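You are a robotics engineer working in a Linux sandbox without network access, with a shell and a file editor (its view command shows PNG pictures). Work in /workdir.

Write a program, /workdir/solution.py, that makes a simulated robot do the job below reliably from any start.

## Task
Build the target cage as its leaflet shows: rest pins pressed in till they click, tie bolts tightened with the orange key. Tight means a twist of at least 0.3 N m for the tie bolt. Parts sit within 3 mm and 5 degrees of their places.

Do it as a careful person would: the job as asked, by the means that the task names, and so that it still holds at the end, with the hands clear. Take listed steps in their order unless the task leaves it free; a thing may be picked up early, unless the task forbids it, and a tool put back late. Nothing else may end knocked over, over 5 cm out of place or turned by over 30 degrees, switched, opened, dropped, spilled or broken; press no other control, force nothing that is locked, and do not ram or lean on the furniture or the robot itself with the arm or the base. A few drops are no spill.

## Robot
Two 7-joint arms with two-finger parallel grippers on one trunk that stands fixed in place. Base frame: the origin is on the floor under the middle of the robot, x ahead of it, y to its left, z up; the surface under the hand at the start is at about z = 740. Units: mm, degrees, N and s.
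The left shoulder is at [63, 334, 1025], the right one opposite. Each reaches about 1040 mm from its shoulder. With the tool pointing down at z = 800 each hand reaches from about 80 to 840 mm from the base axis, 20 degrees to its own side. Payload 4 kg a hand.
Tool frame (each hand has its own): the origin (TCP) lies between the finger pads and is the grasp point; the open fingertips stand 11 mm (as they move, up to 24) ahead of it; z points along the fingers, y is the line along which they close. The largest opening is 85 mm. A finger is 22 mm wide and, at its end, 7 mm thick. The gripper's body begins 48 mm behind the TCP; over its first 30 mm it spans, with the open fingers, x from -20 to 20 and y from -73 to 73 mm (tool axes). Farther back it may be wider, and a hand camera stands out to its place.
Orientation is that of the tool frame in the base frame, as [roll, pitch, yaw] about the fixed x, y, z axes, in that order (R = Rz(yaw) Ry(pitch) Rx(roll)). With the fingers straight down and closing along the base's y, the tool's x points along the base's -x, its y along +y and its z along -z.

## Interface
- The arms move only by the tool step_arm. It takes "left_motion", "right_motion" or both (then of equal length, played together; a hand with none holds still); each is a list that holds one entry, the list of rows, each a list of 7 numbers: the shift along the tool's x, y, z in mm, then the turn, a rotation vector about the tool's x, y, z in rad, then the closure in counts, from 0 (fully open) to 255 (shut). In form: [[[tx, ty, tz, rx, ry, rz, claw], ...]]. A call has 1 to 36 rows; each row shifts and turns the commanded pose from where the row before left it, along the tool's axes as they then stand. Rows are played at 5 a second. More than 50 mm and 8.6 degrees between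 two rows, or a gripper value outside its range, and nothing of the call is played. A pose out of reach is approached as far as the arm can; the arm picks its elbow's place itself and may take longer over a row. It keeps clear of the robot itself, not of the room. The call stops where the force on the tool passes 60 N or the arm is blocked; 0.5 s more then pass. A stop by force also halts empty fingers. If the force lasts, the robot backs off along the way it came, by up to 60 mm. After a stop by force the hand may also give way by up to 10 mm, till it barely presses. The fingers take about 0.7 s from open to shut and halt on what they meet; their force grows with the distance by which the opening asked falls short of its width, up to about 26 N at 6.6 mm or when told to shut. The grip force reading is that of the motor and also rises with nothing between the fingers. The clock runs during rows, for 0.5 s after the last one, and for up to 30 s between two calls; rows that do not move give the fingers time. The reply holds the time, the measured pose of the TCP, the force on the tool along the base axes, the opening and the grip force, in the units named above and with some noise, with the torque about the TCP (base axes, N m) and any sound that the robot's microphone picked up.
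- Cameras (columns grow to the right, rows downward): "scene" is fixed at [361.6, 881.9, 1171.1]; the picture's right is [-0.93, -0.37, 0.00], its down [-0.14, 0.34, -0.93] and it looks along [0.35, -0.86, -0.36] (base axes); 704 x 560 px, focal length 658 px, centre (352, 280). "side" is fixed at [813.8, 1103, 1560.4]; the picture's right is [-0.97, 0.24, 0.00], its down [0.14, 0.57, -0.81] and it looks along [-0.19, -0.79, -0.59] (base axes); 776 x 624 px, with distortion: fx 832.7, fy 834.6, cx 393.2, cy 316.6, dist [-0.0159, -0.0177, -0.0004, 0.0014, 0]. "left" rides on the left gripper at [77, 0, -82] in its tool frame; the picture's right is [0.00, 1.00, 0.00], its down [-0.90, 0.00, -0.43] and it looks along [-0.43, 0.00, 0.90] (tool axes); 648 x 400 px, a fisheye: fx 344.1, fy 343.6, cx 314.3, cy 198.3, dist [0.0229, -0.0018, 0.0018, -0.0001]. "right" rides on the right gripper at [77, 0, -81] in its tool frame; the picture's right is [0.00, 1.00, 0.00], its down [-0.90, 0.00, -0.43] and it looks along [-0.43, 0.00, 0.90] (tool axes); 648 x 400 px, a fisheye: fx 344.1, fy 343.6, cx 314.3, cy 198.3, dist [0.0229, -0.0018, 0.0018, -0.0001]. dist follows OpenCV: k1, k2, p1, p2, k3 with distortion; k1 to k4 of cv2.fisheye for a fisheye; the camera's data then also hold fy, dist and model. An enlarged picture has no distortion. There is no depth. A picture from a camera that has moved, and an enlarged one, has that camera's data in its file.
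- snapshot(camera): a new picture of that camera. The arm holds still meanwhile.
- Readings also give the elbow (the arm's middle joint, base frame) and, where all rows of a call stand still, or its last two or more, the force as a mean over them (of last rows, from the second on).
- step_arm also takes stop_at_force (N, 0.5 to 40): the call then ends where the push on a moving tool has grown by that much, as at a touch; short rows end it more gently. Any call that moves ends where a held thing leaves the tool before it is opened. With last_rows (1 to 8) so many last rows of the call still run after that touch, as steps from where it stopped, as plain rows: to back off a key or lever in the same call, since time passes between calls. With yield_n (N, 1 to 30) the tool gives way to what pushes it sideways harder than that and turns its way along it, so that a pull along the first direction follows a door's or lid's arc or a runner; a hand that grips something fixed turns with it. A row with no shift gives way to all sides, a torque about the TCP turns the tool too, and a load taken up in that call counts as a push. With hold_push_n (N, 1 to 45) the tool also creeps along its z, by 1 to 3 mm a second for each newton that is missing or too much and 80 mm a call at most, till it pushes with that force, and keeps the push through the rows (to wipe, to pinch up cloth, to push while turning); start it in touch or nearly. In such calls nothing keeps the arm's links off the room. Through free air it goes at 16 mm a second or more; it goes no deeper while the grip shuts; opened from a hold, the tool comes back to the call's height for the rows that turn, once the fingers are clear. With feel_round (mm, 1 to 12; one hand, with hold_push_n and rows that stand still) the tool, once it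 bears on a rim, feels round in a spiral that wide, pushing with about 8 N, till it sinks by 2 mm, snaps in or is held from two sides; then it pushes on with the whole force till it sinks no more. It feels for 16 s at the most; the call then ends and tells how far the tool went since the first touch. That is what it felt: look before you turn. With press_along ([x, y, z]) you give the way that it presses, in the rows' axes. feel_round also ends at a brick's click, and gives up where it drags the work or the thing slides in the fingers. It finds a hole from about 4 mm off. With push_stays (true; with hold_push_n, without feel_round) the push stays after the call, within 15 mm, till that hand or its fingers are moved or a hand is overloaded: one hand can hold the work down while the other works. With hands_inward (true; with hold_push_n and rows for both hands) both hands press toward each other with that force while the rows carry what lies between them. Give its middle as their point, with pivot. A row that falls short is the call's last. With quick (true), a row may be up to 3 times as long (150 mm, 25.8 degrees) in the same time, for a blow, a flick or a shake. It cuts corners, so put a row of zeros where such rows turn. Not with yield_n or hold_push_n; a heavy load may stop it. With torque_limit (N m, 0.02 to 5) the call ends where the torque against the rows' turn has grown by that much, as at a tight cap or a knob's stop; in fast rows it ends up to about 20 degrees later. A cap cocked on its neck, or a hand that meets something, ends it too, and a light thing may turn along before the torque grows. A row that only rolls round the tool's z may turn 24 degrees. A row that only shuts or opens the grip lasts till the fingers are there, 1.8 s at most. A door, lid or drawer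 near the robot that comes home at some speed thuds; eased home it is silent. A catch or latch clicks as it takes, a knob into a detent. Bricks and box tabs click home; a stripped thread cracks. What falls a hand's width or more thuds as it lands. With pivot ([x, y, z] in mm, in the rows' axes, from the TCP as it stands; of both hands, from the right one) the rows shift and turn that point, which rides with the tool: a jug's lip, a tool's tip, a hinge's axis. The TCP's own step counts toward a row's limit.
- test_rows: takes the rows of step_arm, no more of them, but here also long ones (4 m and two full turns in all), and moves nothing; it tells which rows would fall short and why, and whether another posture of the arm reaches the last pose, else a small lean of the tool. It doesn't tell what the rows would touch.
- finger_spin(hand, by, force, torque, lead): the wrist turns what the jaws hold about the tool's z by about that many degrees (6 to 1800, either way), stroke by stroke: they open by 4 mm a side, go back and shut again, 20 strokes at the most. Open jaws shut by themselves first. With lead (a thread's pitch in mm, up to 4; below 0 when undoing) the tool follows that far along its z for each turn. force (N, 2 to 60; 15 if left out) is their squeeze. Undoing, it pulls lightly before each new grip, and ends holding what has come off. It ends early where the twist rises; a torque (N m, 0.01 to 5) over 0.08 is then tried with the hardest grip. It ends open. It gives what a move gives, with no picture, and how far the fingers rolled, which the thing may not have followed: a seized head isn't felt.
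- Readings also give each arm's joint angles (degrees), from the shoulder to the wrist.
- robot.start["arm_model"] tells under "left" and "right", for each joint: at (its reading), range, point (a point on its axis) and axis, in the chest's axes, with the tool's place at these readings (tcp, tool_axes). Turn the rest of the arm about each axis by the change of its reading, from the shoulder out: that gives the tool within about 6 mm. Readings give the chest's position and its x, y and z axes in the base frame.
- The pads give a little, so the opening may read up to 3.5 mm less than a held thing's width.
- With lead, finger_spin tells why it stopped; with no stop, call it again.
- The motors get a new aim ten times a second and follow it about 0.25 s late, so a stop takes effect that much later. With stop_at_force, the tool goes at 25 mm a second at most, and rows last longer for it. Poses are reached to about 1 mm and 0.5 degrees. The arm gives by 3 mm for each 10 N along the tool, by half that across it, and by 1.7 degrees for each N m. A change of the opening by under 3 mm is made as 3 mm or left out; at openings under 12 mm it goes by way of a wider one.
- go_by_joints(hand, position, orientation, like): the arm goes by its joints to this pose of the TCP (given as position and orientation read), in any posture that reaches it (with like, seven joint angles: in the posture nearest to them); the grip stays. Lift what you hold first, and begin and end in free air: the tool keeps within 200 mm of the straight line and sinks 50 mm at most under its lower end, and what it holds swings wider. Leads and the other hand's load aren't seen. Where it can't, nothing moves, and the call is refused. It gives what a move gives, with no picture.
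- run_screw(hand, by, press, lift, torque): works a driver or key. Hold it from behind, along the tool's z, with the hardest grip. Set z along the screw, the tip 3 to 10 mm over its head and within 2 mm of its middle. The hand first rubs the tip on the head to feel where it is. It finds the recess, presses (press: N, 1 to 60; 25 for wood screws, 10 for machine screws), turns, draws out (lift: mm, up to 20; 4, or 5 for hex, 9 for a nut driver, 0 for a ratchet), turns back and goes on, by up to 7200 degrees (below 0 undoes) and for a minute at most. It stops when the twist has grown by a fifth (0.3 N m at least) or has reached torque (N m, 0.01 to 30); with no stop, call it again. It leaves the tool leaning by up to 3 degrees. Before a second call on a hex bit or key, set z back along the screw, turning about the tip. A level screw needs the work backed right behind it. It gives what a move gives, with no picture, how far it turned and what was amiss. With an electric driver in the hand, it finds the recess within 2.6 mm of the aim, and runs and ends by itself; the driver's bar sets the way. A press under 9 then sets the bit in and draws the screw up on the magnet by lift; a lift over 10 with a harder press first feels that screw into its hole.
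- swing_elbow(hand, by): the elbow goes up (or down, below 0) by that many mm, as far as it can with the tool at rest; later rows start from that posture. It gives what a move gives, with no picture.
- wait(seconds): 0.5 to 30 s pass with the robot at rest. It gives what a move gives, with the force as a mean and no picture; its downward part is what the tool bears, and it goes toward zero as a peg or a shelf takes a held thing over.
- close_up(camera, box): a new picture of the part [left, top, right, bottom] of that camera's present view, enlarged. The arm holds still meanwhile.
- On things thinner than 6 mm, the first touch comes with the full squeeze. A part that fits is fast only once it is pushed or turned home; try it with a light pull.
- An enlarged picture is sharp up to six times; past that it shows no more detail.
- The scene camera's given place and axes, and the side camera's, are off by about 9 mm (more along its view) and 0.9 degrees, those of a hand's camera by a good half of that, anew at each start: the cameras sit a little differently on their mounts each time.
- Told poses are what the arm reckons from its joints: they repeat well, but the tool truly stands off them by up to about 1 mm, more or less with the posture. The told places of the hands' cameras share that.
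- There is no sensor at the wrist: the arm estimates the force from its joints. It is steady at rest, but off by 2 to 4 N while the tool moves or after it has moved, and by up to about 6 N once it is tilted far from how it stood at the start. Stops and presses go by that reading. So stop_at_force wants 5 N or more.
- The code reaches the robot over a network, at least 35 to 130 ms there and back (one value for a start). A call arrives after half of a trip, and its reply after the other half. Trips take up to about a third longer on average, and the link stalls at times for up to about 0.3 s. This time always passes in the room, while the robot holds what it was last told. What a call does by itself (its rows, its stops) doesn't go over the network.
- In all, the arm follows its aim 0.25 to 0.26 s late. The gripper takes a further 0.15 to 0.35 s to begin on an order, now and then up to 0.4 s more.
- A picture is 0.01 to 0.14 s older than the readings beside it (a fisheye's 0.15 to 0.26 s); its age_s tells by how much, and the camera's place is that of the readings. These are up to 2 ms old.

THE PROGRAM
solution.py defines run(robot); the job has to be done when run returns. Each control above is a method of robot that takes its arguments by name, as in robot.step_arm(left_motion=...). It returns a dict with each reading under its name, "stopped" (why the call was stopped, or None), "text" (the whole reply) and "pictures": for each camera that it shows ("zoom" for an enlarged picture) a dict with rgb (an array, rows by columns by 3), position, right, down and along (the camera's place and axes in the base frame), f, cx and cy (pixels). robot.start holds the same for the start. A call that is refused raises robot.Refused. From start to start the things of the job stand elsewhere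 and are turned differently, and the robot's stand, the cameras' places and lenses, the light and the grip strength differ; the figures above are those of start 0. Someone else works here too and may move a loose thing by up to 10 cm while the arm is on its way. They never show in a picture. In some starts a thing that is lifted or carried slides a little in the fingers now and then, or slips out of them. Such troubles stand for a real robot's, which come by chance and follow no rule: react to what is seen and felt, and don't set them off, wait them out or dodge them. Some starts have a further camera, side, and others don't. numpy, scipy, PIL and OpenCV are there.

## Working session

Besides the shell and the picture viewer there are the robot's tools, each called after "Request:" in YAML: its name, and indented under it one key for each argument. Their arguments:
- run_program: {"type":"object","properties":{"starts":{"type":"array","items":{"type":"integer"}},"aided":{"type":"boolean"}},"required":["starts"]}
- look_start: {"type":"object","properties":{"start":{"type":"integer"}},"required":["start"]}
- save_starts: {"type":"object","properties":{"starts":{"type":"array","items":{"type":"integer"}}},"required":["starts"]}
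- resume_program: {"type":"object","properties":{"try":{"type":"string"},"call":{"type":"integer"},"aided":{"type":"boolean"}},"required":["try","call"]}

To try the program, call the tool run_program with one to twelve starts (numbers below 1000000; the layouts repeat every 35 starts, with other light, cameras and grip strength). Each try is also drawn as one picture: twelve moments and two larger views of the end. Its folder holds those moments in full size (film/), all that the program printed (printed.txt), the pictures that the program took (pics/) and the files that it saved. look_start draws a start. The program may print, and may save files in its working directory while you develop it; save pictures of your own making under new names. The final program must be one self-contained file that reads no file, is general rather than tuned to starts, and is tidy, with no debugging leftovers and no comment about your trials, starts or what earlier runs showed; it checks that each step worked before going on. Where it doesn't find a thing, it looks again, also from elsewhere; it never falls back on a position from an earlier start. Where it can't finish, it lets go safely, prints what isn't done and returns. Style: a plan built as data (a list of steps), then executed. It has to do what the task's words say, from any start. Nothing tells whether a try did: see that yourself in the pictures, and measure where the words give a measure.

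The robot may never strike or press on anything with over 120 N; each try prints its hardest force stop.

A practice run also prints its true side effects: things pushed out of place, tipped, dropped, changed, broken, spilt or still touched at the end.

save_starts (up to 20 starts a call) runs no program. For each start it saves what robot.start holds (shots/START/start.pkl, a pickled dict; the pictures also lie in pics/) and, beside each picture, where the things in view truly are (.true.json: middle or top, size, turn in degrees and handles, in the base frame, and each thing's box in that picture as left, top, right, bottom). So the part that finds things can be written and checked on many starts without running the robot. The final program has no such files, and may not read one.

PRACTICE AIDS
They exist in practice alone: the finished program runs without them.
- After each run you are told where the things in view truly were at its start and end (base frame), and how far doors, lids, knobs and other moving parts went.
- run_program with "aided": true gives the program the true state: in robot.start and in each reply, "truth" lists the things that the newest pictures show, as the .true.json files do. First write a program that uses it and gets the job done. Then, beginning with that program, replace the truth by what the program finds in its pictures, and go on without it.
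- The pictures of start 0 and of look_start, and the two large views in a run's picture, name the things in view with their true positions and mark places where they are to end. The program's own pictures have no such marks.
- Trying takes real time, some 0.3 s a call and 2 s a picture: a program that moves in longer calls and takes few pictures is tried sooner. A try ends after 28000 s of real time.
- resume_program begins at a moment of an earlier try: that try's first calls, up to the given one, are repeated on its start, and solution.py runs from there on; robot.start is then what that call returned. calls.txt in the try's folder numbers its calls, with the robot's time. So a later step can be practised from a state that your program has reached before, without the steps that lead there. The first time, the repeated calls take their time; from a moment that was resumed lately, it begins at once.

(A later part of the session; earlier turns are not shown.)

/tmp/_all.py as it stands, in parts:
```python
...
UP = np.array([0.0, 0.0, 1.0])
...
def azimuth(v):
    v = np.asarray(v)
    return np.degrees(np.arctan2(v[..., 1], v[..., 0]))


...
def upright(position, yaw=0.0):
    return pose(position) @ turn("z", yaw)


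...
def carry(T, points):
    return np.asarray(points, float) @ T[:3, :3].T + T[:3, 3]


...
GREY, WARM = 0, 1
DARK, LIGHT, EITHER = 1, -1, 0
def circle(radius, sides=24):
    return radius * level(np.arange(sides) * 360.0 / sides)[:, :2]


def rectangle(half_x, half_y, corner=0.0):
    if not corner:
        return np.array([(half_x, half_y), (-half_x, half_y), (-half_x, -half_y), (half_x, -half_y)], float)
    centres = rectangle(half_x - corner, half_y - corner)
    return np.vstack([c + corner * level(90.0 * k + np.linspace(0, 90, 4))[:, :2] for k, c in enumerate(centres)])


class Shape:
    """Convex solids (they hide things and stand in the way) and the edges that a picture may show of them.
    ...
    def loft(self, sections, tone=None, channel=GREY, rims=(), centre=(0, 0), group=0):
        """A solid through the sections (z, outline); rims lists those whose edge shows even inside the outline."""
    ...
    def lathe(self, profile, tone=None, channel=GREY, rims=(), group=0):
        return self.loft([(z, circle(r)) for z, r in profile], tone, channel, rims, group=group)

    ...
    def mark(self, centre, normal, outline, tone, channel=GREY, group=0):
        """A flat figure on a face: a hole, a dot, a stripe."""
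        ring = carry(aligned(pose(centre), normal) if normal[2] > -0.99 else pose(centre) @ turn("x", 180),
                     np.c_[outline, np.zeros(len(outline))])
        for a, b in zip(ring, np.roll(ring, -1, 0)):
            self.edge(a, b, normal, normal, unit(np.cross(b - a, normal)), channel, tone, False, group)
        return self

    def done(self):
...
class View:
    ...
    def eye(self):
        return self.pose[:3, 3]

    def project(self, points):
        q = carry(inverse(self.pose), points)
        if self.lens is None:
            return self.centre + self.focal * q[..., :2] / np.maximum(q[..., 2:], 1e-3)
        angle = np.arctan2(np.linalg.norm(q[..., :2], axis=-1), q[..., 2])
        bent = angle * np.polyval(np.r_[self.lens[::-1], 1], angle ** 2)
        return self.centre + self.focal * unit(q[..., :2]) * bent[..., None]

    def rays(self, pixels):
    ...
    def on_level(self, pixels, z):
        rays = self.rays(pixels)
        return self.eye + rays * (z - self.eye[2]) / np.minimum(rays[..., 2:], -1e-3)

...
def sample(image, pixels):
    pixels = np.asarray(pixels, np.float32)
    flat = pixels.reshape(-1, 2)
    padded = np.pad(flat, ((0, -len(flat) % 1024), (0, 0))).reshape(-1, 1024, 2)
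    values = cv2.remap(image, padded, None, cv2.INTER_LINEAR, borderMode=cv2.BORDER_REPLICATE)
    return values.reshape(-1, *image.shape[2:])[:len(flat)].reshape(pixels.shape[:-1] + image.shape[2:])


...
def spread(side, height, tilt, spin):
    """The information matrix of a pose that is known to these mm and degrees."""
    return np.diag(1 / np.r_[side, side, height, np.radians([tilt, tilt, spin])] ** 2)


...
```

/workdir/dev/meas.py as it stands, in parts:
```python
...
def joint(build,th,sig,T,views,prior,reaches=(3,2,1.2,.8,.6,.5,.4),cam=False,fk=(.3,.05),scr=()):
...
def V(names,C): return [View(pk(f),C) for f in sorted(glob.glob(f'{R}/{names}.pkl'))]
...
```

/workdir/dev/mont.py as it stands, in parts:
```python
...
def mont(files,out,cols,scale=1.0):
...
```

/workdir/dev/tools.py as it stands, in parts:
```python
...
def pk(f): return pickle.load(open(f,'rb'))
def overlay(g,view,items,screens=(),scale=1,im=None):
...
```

View /workdir/v/m1.png

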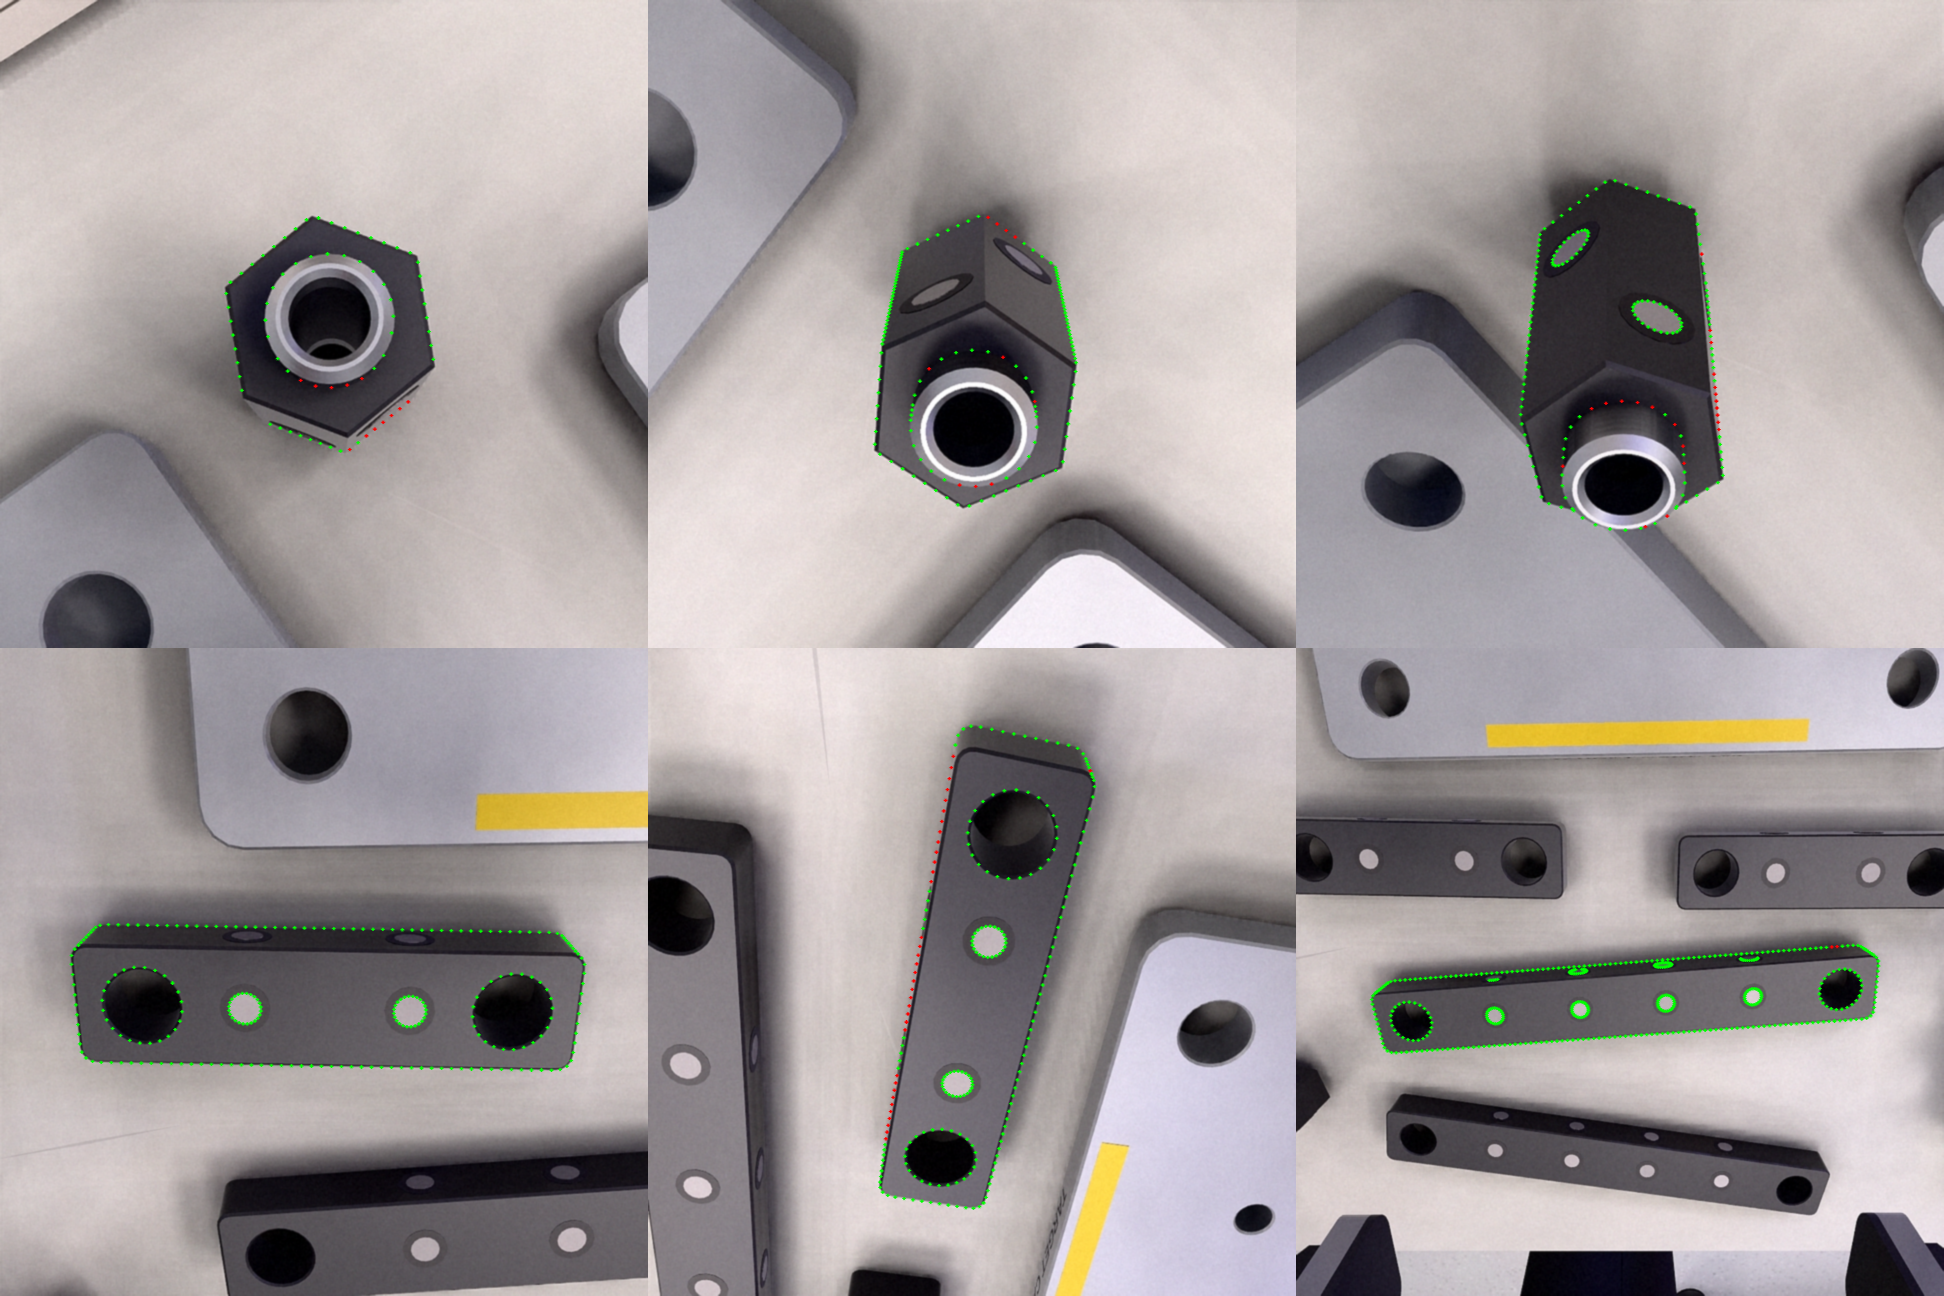

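View /workdir/v/m2.png

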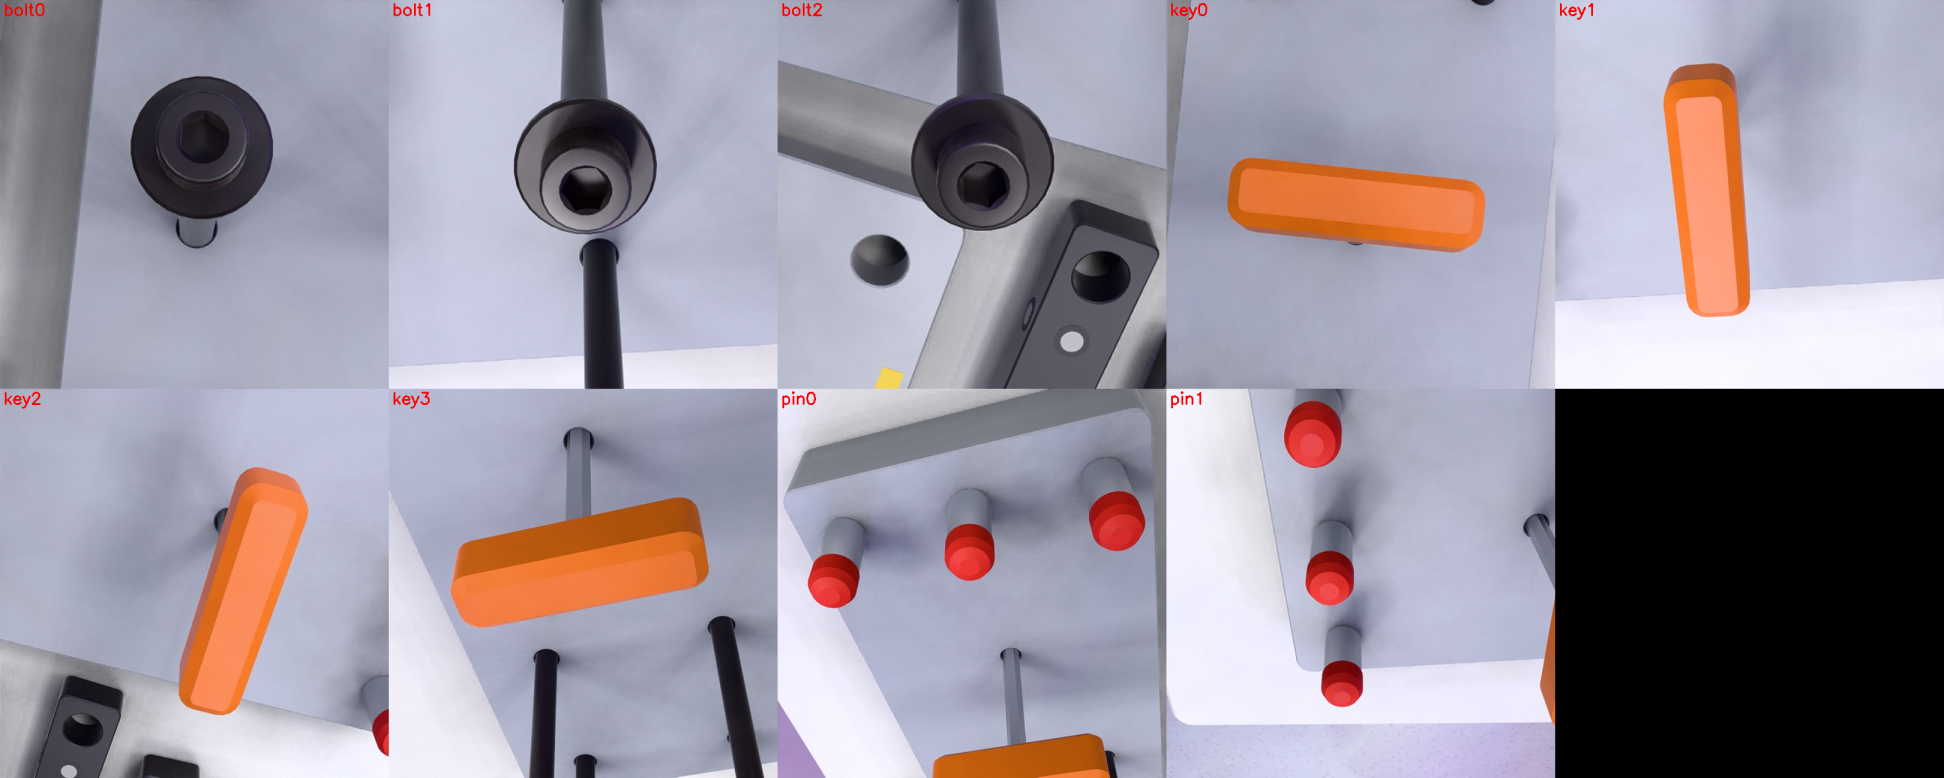

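```bash
cd /workdir/dev; cat > meas3.py <<'E'
from meas import *
Cs=pk('C7.pkl'); ims=[]; C=Cs['r']
def tri(vs,uvs):
    A=np.zeros((3,3));b=np.zeros(3)
    for v,uv in zip(vs,uvs):
        d=v.rays(np.array(uv,float)); M=np.eye(3)-np.outer(d,d); A+=M;b+=M@v.eye
    return np.linalg.solve(A,b)
rk=V('rack?',C); 
def px(x,y,col): return ((x-486*col)/.75,(y-972)/.75)
for nm,a,b in (('pinL',(660,1363),(1167,1025)),('pinM',(715,1370),(1113,1067)),('pinR',(770,1376),(1067,1105)),('key',(724,1281),(1178,1174)),('hole',(697,1188),(1266,1184)),('hole',(772,1195),(1205,1215)),('hole',(704,1117),(1295,1227)),('corner',(786,1393),(1041,1077))):
    print(nm,tri([rk[0],rk[3]],[px(*a,1),px(*b,2)]))
def bolt(t):
    s=Shape(1.513).lathe([(-141,t['r']),(t['w0'],t['r'])],DARK).lathe([(t['w0'],t['wr']),(t['w1'],t['wr'])],DARK,group=10).lathe([(t['w1'],t['hr']),(-.5,t['hr']),(0,t['hr']-.5)],DARK,group=20)
    return s.mark((0,0,0),UP,circle(t['sr']),DARK,group=30).done()
t=dict(r=4,w0=-10,w1=-8,wr=10.5,hr=6.5,sr=3.6); vs=V('bolt?',C)+rk
th,T,Ts,_=joint(bolt,t,{k:.5 for k in t},upright((533,-194,884.5)),vs,spread(3,.5,1,1)); ims+=[overlay(vs[1],[(bolt(th),Ts[1])])]
def key(t):
    a=rectangle(t['L'],t['W'],t['cr']); b=rectangle(t['L']-t['c'],t['W']-t['c'],t['cr']-t['c']+t['dc'])
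    return Shape(1.513).loft([(-t['H'],b),(t['cz']-t['H'],a),(t['H']-t['cz'],a),(t['H'],b)],LIGHT,WARM).lathe([(-45,t['r']),(-t['H'],t['r'])],DARK,group=20).done()
t=dict(L=30,W=8,H=11,cr=5,c=2.5,cz=3,dc=0,r=3.2); vs=V('key?',C)+rk
p=tri([rk[0],rk[3]],[px(724,1281,1),px(1178,1174,2)])
th,T,Ts,_=joint(key,t,{k:1 for k in t},upright(p,-86),vs,spread(3,3,1,3),(4,3,2,1.2,.8,.6,.5,.4)); ims+=[overlay(vs[3],[(key(th),Ts[3])])]
def pin(t):
    return Shape(1.513).lathe([(t['z0'],t['r']),(t['z1'],t['r'])],DARK).lathe([(t['z1'],t['R']),(t['z2'],t['R']),(t['z3'],t['R3']),(0,t['R4'])],LIGHT,WARM,rims=(0,),group=20).done()
t=dict(z0=-30,r=7,z1=-12,R=7.4,z2=-5,z3=-1.5,R3=5.5,R4=3); vs=V('pin?',C)+rk
p=tri([rk[0],rk[3]],[px(715,1370,1),px(1113,1067,2)])
th,T,Ts,_=joint(pin,t,{k:1.5 for k in t},upright(p+[0,0,5]),vs,spread(3,3,.1,3),(3,2,1.2,.8,.6,.5,.4)); ims+=[overlay(vs[0],[(pin(th),Ts[0])])]
def stand(t):
    s=Shape(3.013).loft([(-12,rectangle(t['L'],t['W'],8)),(0,rectangle(t['L'],t['W'],8))],DARK)
    for a in(-1.5,-.5,.5,1.5):
        for b in(-1,1): s.mark((a*t['px'],b*t['py'],0),UP,circle(t['r']),DARK,group=90)
    return s.done()
vs=V('stand?',Cs['l']); h=vs[0].on_level(np.array([((x-1458)/.75,(y-972)/.75) for x,y in((1620,1080),(1711,1063),(1669,1352),(1760,1336))]),752); print(h)
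t=dict(L=110,W=52,px=60,py=30,r=7.5)
th,T,Ts,_=joint(stand,t,{k:5 for k in t},upright(h.mean(0),azimuth(h[0]+h[1]-h[2]-h[3])),vs,spread(3,3,.1,3),(6,4,3,2,1.2,.8,.6,.5)); ims+=[overlay(vs[0],[(stand(th),Ts[0])])]
# rack top rectified
g=np.stack(np.meshgrid(np.arange(-324,324)*.45,np.arange(-324,324)*.45),-1)
for v in rk[:1]+rk[2:3]:
    P=carry(upright((503,-229,768),4),np.concatenate([g*[1,-1],0*g[...,:1]],-1)); ims.append(sample(v.rgb,v.project(P))[...,::-1].astype(np.uint8))
mont(ims,'../v/m1.png',3)
E
python3 meas3.py
```

```text
pinL [ 382.31 -191.44  794.31]
pinM [ 384.63 -235.69  794.06]
pinR [ 387.9  -279.88  794.1 ]
key [ 455.62 -230.59  826.9 ]
hole [ 531.76 -193.24  770.94]
hole [ 537.16 -257.95  768.6 ]
hole [ 591.75 -189.2   771.03]
corner [ 370.04 -300.89  758.2 ]
{'r': (3.76, 0.02), 'w0': (-9.79, 0.14), 'w1': (-8.13, 0.13), 'wr': (10.44, 0.03), 'hr': (6.5, 0.04), 'sr': (3.65, 0.03)}
 pose [ 532.69 -193.88  884.68] 0.06 0.11 sup [0.83 0.93 0.79 0.77 0.71 0.72 0.77] eps rms [0.16 0.23 0.13] [0.02 0.02 0.  ]
{'L': (29.81, 0.05), 'W': (7.78, 0.02), 'H': (10.46, 0.61), 'cr': (5.03, 0.11), 'c': (2.75, 0.57), 'cz': (3.32, 0.61), 'dc': (0.06, 0.96), 'r': (3.3, 0.04)}
 pose [ 454.93 -231.12  830.04] -86.15 0.22 sup [0.98 0.95 0.96 0.95 1.   0.8  0.95 0.95] eps rms [0.19 0.21 0.28] [0.01 0.01 0.01]
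{'z0': (-33.49, 0.76), 'r': (6.9, 0.03), 'z1': (-10.8, 0.76), 'R': (7.23, 0.04), 'z2': (-3.25, 0.77), 'z3': (-0.22, 0.89), 'R3': (5.84, 0.37), 'R4': (3.0, 1.5)}
 pose [ 385.15 -235.66  801.99] 1.78 0.06 sup [0.74 0.89 0.71 0.83 0.97 0.86 0.84] eps rms [0.19 0.24 0.12] [0. 0. 0.]
[[625.92 205.02 752.  ]
 [626.04 146.8  752.  ]
 [451.67 205.04 752.  ]
 [451.56 146.46 752.  ]]
{'L': (110.8, 0.39), 'W': (51.71, 0.19), 'px': (58.17, 0.21), 'py': (29.09, 0.11), 'r': (7.97, 0.03)}
 pose [538.46 175.68 751.84] -0.03 0.07 sup [0.7  0.58] eps rms [0.12 0.17 0.31] [0.   0.01 0.04]
```

View /workdir/v/m1.png

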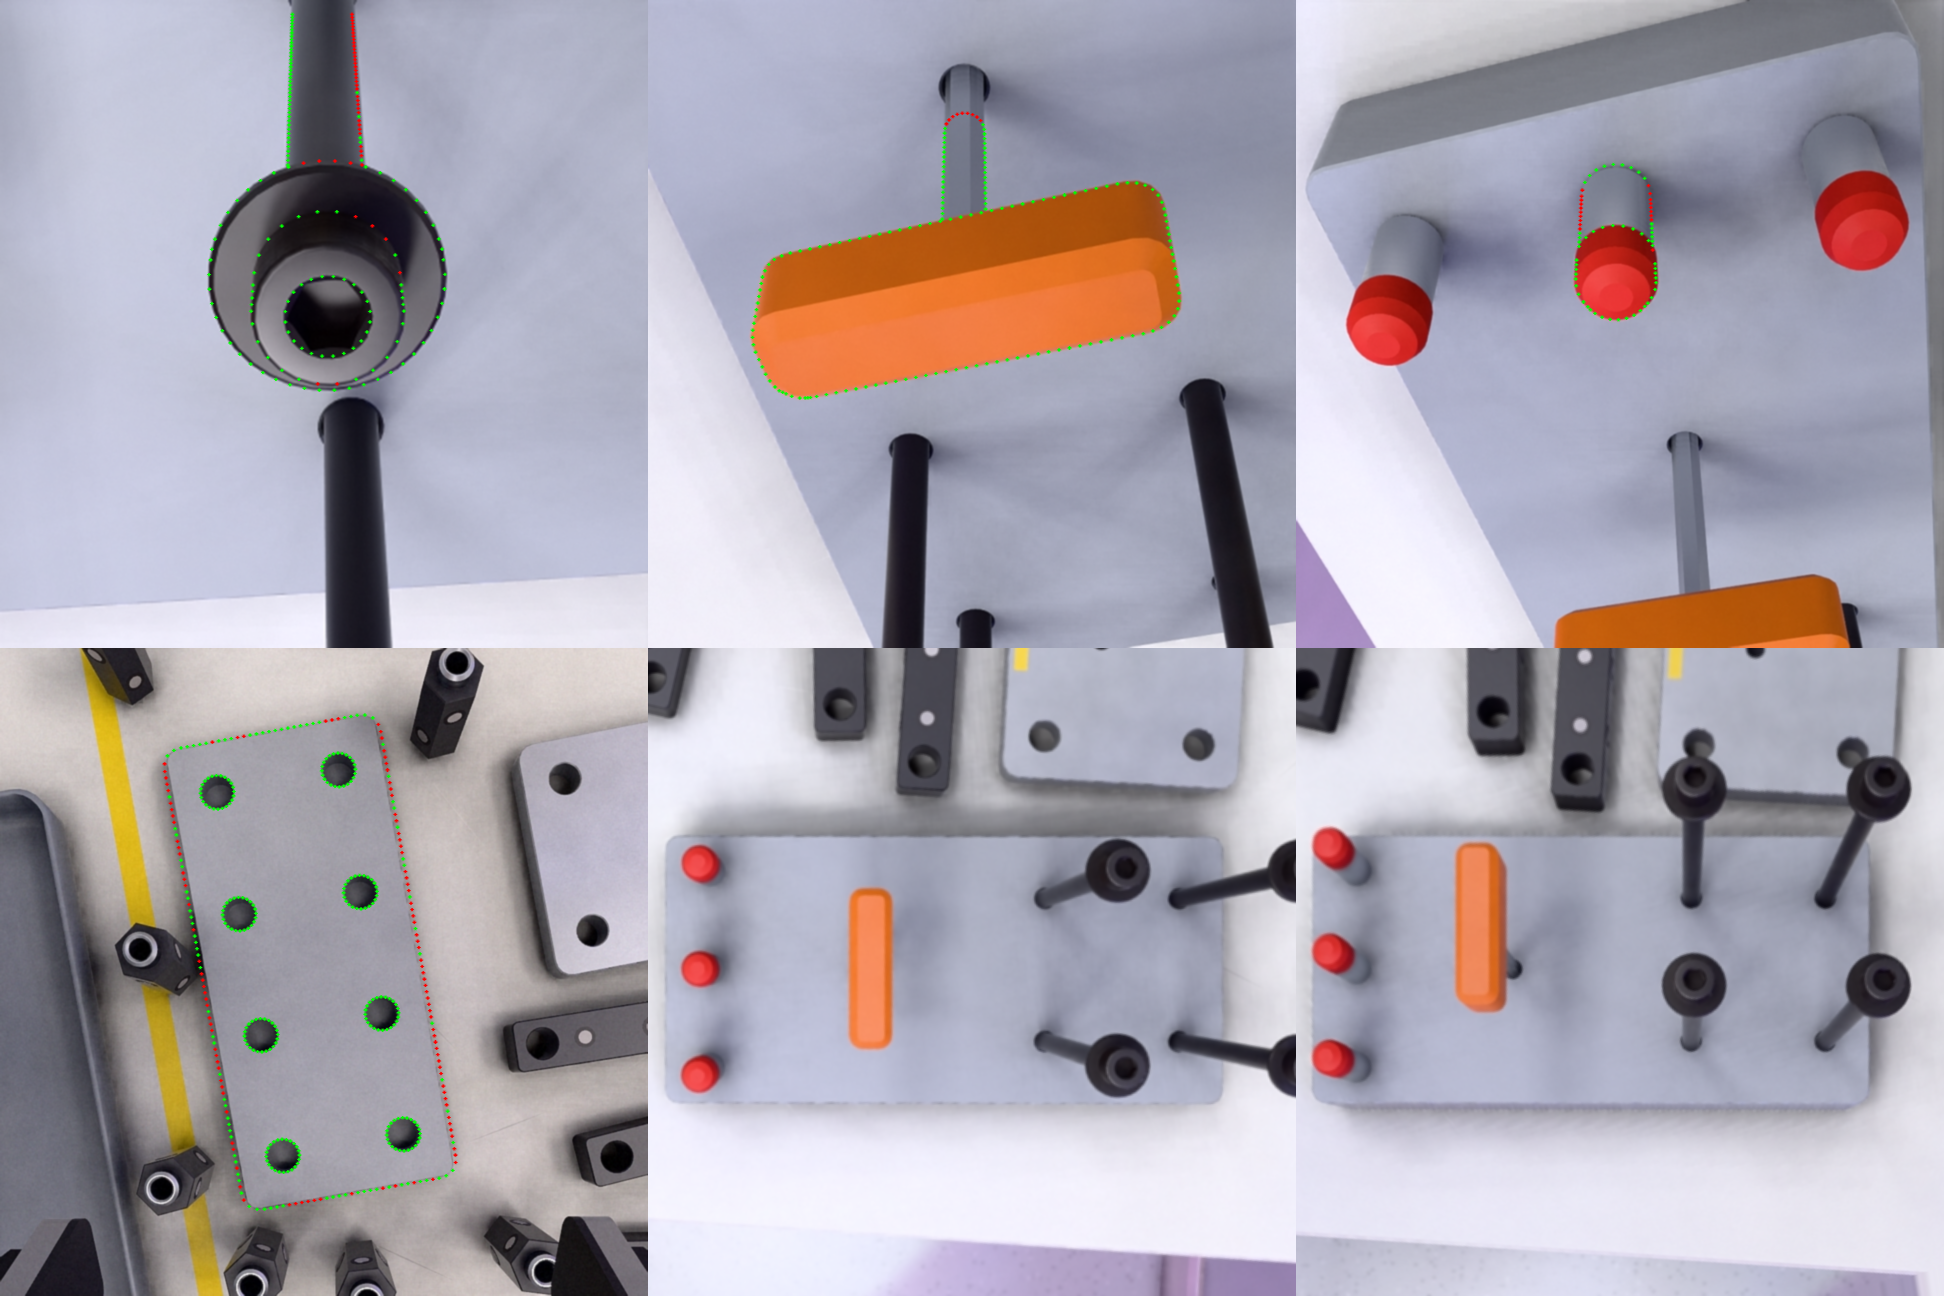

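```bash
cd /workdir; ls; ls src dev runs; wc -l src/* dev/*.py; cat src/a_geometry.py
```

```text
dev
pics
runs
shots
solution.py
src
start0
v
dev:
C7.pkl
ba0.py
lib0.py
lib1.py
meas.py
meas2.py
meas3.py
mont.py
pm.py
t1.py
tools.py

runs:
003_start0
004_start0
005_start0
005_start7
005_start8
006_start7

src:
a_geometry.py
b_shapes.py
c_vision.py
  115 src/a_geometry.py
  123 src/b_shapes.py
  173 src/c_vision.py
   57 dev/ba0.py
   57 dev/lib0.py
   41 dev/lib1.py
   52 dev/meas.py
   24 dev/meas2.py
   40 dev/meas3.py
   14 dev/mont.py
    6 dev/pm.py
   21 dev/t1.py
   30 dev/tools.py
  753 total
"""Builds the target cage: rest pins, two storeys of posts and bars, tie bolts.

All lengths are mm and all angles degrees, unless a name says otherwise. Poses are 4 x 4 matrices in the base frame.
"""
import itertools
from dataclasses import dataclass, field

import cv2
import numpy as np
from scipy.spatial import ConvexHull
from scipy.spatial.transform import Rotation

UP = np.array([0.0, 0.0, 1.0])


class Trouble(Exception):
    """A step did not work out."""


# ---------------------------------------------------------------- geometry

def unit(v):
    v = np.asarray(v, float)
    return v / np.maximum(np.linalg.norm(v, axis=-1, keepdims=True), 1e-12)


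def wrap(angle, period=360.0):
    return (angle + period / 2) % period - period / 2


def azimuth(v):
    v = np.asarray(v)
    return np.degrees(np.arctan2(v[..., 1], v[..., 0]))


def level(angle):
    """The level unit vector with this azimuth."""
    a = np.radians(angle)
    return np.stack([np.cos(a), np.sin(a), np.zeros_like(a)], -1)


def pose(position=(0, 0, 0), axes=None):
    T = np.eye(4)
    T[:3, 3] = position
    if axes is not None:
        T[:3, :3] = axes
    return T


def turn(axis, angle):
    return pose(axes=Rotation.from_euler(axis, angle, degrees=True).as_matrix())


def upright(position, yaw=0.0):
    return pose(position) @ turn("z", yaw)


def inverse(T):
    return pose(-T[:3, :3].T @ T[:3, 3], T[:3, :3].T)


def carry(T, points):
    return np.asarray(points, float) @ T[:3, :3].T + T[:3, 3]


def shifted(T, by):
    return pose(by) @ T


def raised(T, by):
    return shifted(T, UP * by)


def twisted(T, twist):
    """T shifted by twist[:3] and turned about its own origin by the rotation vector twist[3:] (base axes, rad)."""
    return pose(T[:3, 3] + twist[:3], Rotation.from_rotvec(twist[3:]).as_matrix() @ T[:3, :3])


def twist_between(A, B):
    return np.r_[B[:3, 3] - A[:3, 3], Rotation.from_matrix(B[:3, :3] @ A[:3, :3].T).as_rotvec()]


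def distance(A, B):
    return float(np.linalg.norm(A[:3, 3] - B[:3, 3]))


def angle_between(a, b):
    return np.degrees(np.arccos(np.clip(np.sum(unit(a) * unit(b), -1), -1, 1)))


def lean(T):
    return float(angle_between(T[:3, 2], UP))


def yaw_of(T):
    return float(azimuth(T[:3, 0]))


def aligned(T, direction):
    """T turned the shortest way about its origin so that its z points along direction."""
    axis = np.cross(T[:3, 2], unit(direction))
    return twisted(T, np.r_[0, 0, 0, unit(axis) * np.radians(angle_between(T[:3, 2], direction))])


def tool_pose(position, heading, tilt=0.0, roll=0.0):
    """Fingers down with the camera toward heading; tilt leans the wrist away from the camera's side."""
    axes = Rotation.from_euler("ZYX", [heading, -tilt, roll], degrees=True).as_matrix() * [1, -1, -1]
    return pose(position, axes)


def tool_angles(T):
    heading, pitch, roll = Rotation.from_matrix(T[:3, :3] * [1, -1, -1]).as_euler("ZYX", degrees=True)
    return np.array([heading, -pitch, roll])
```

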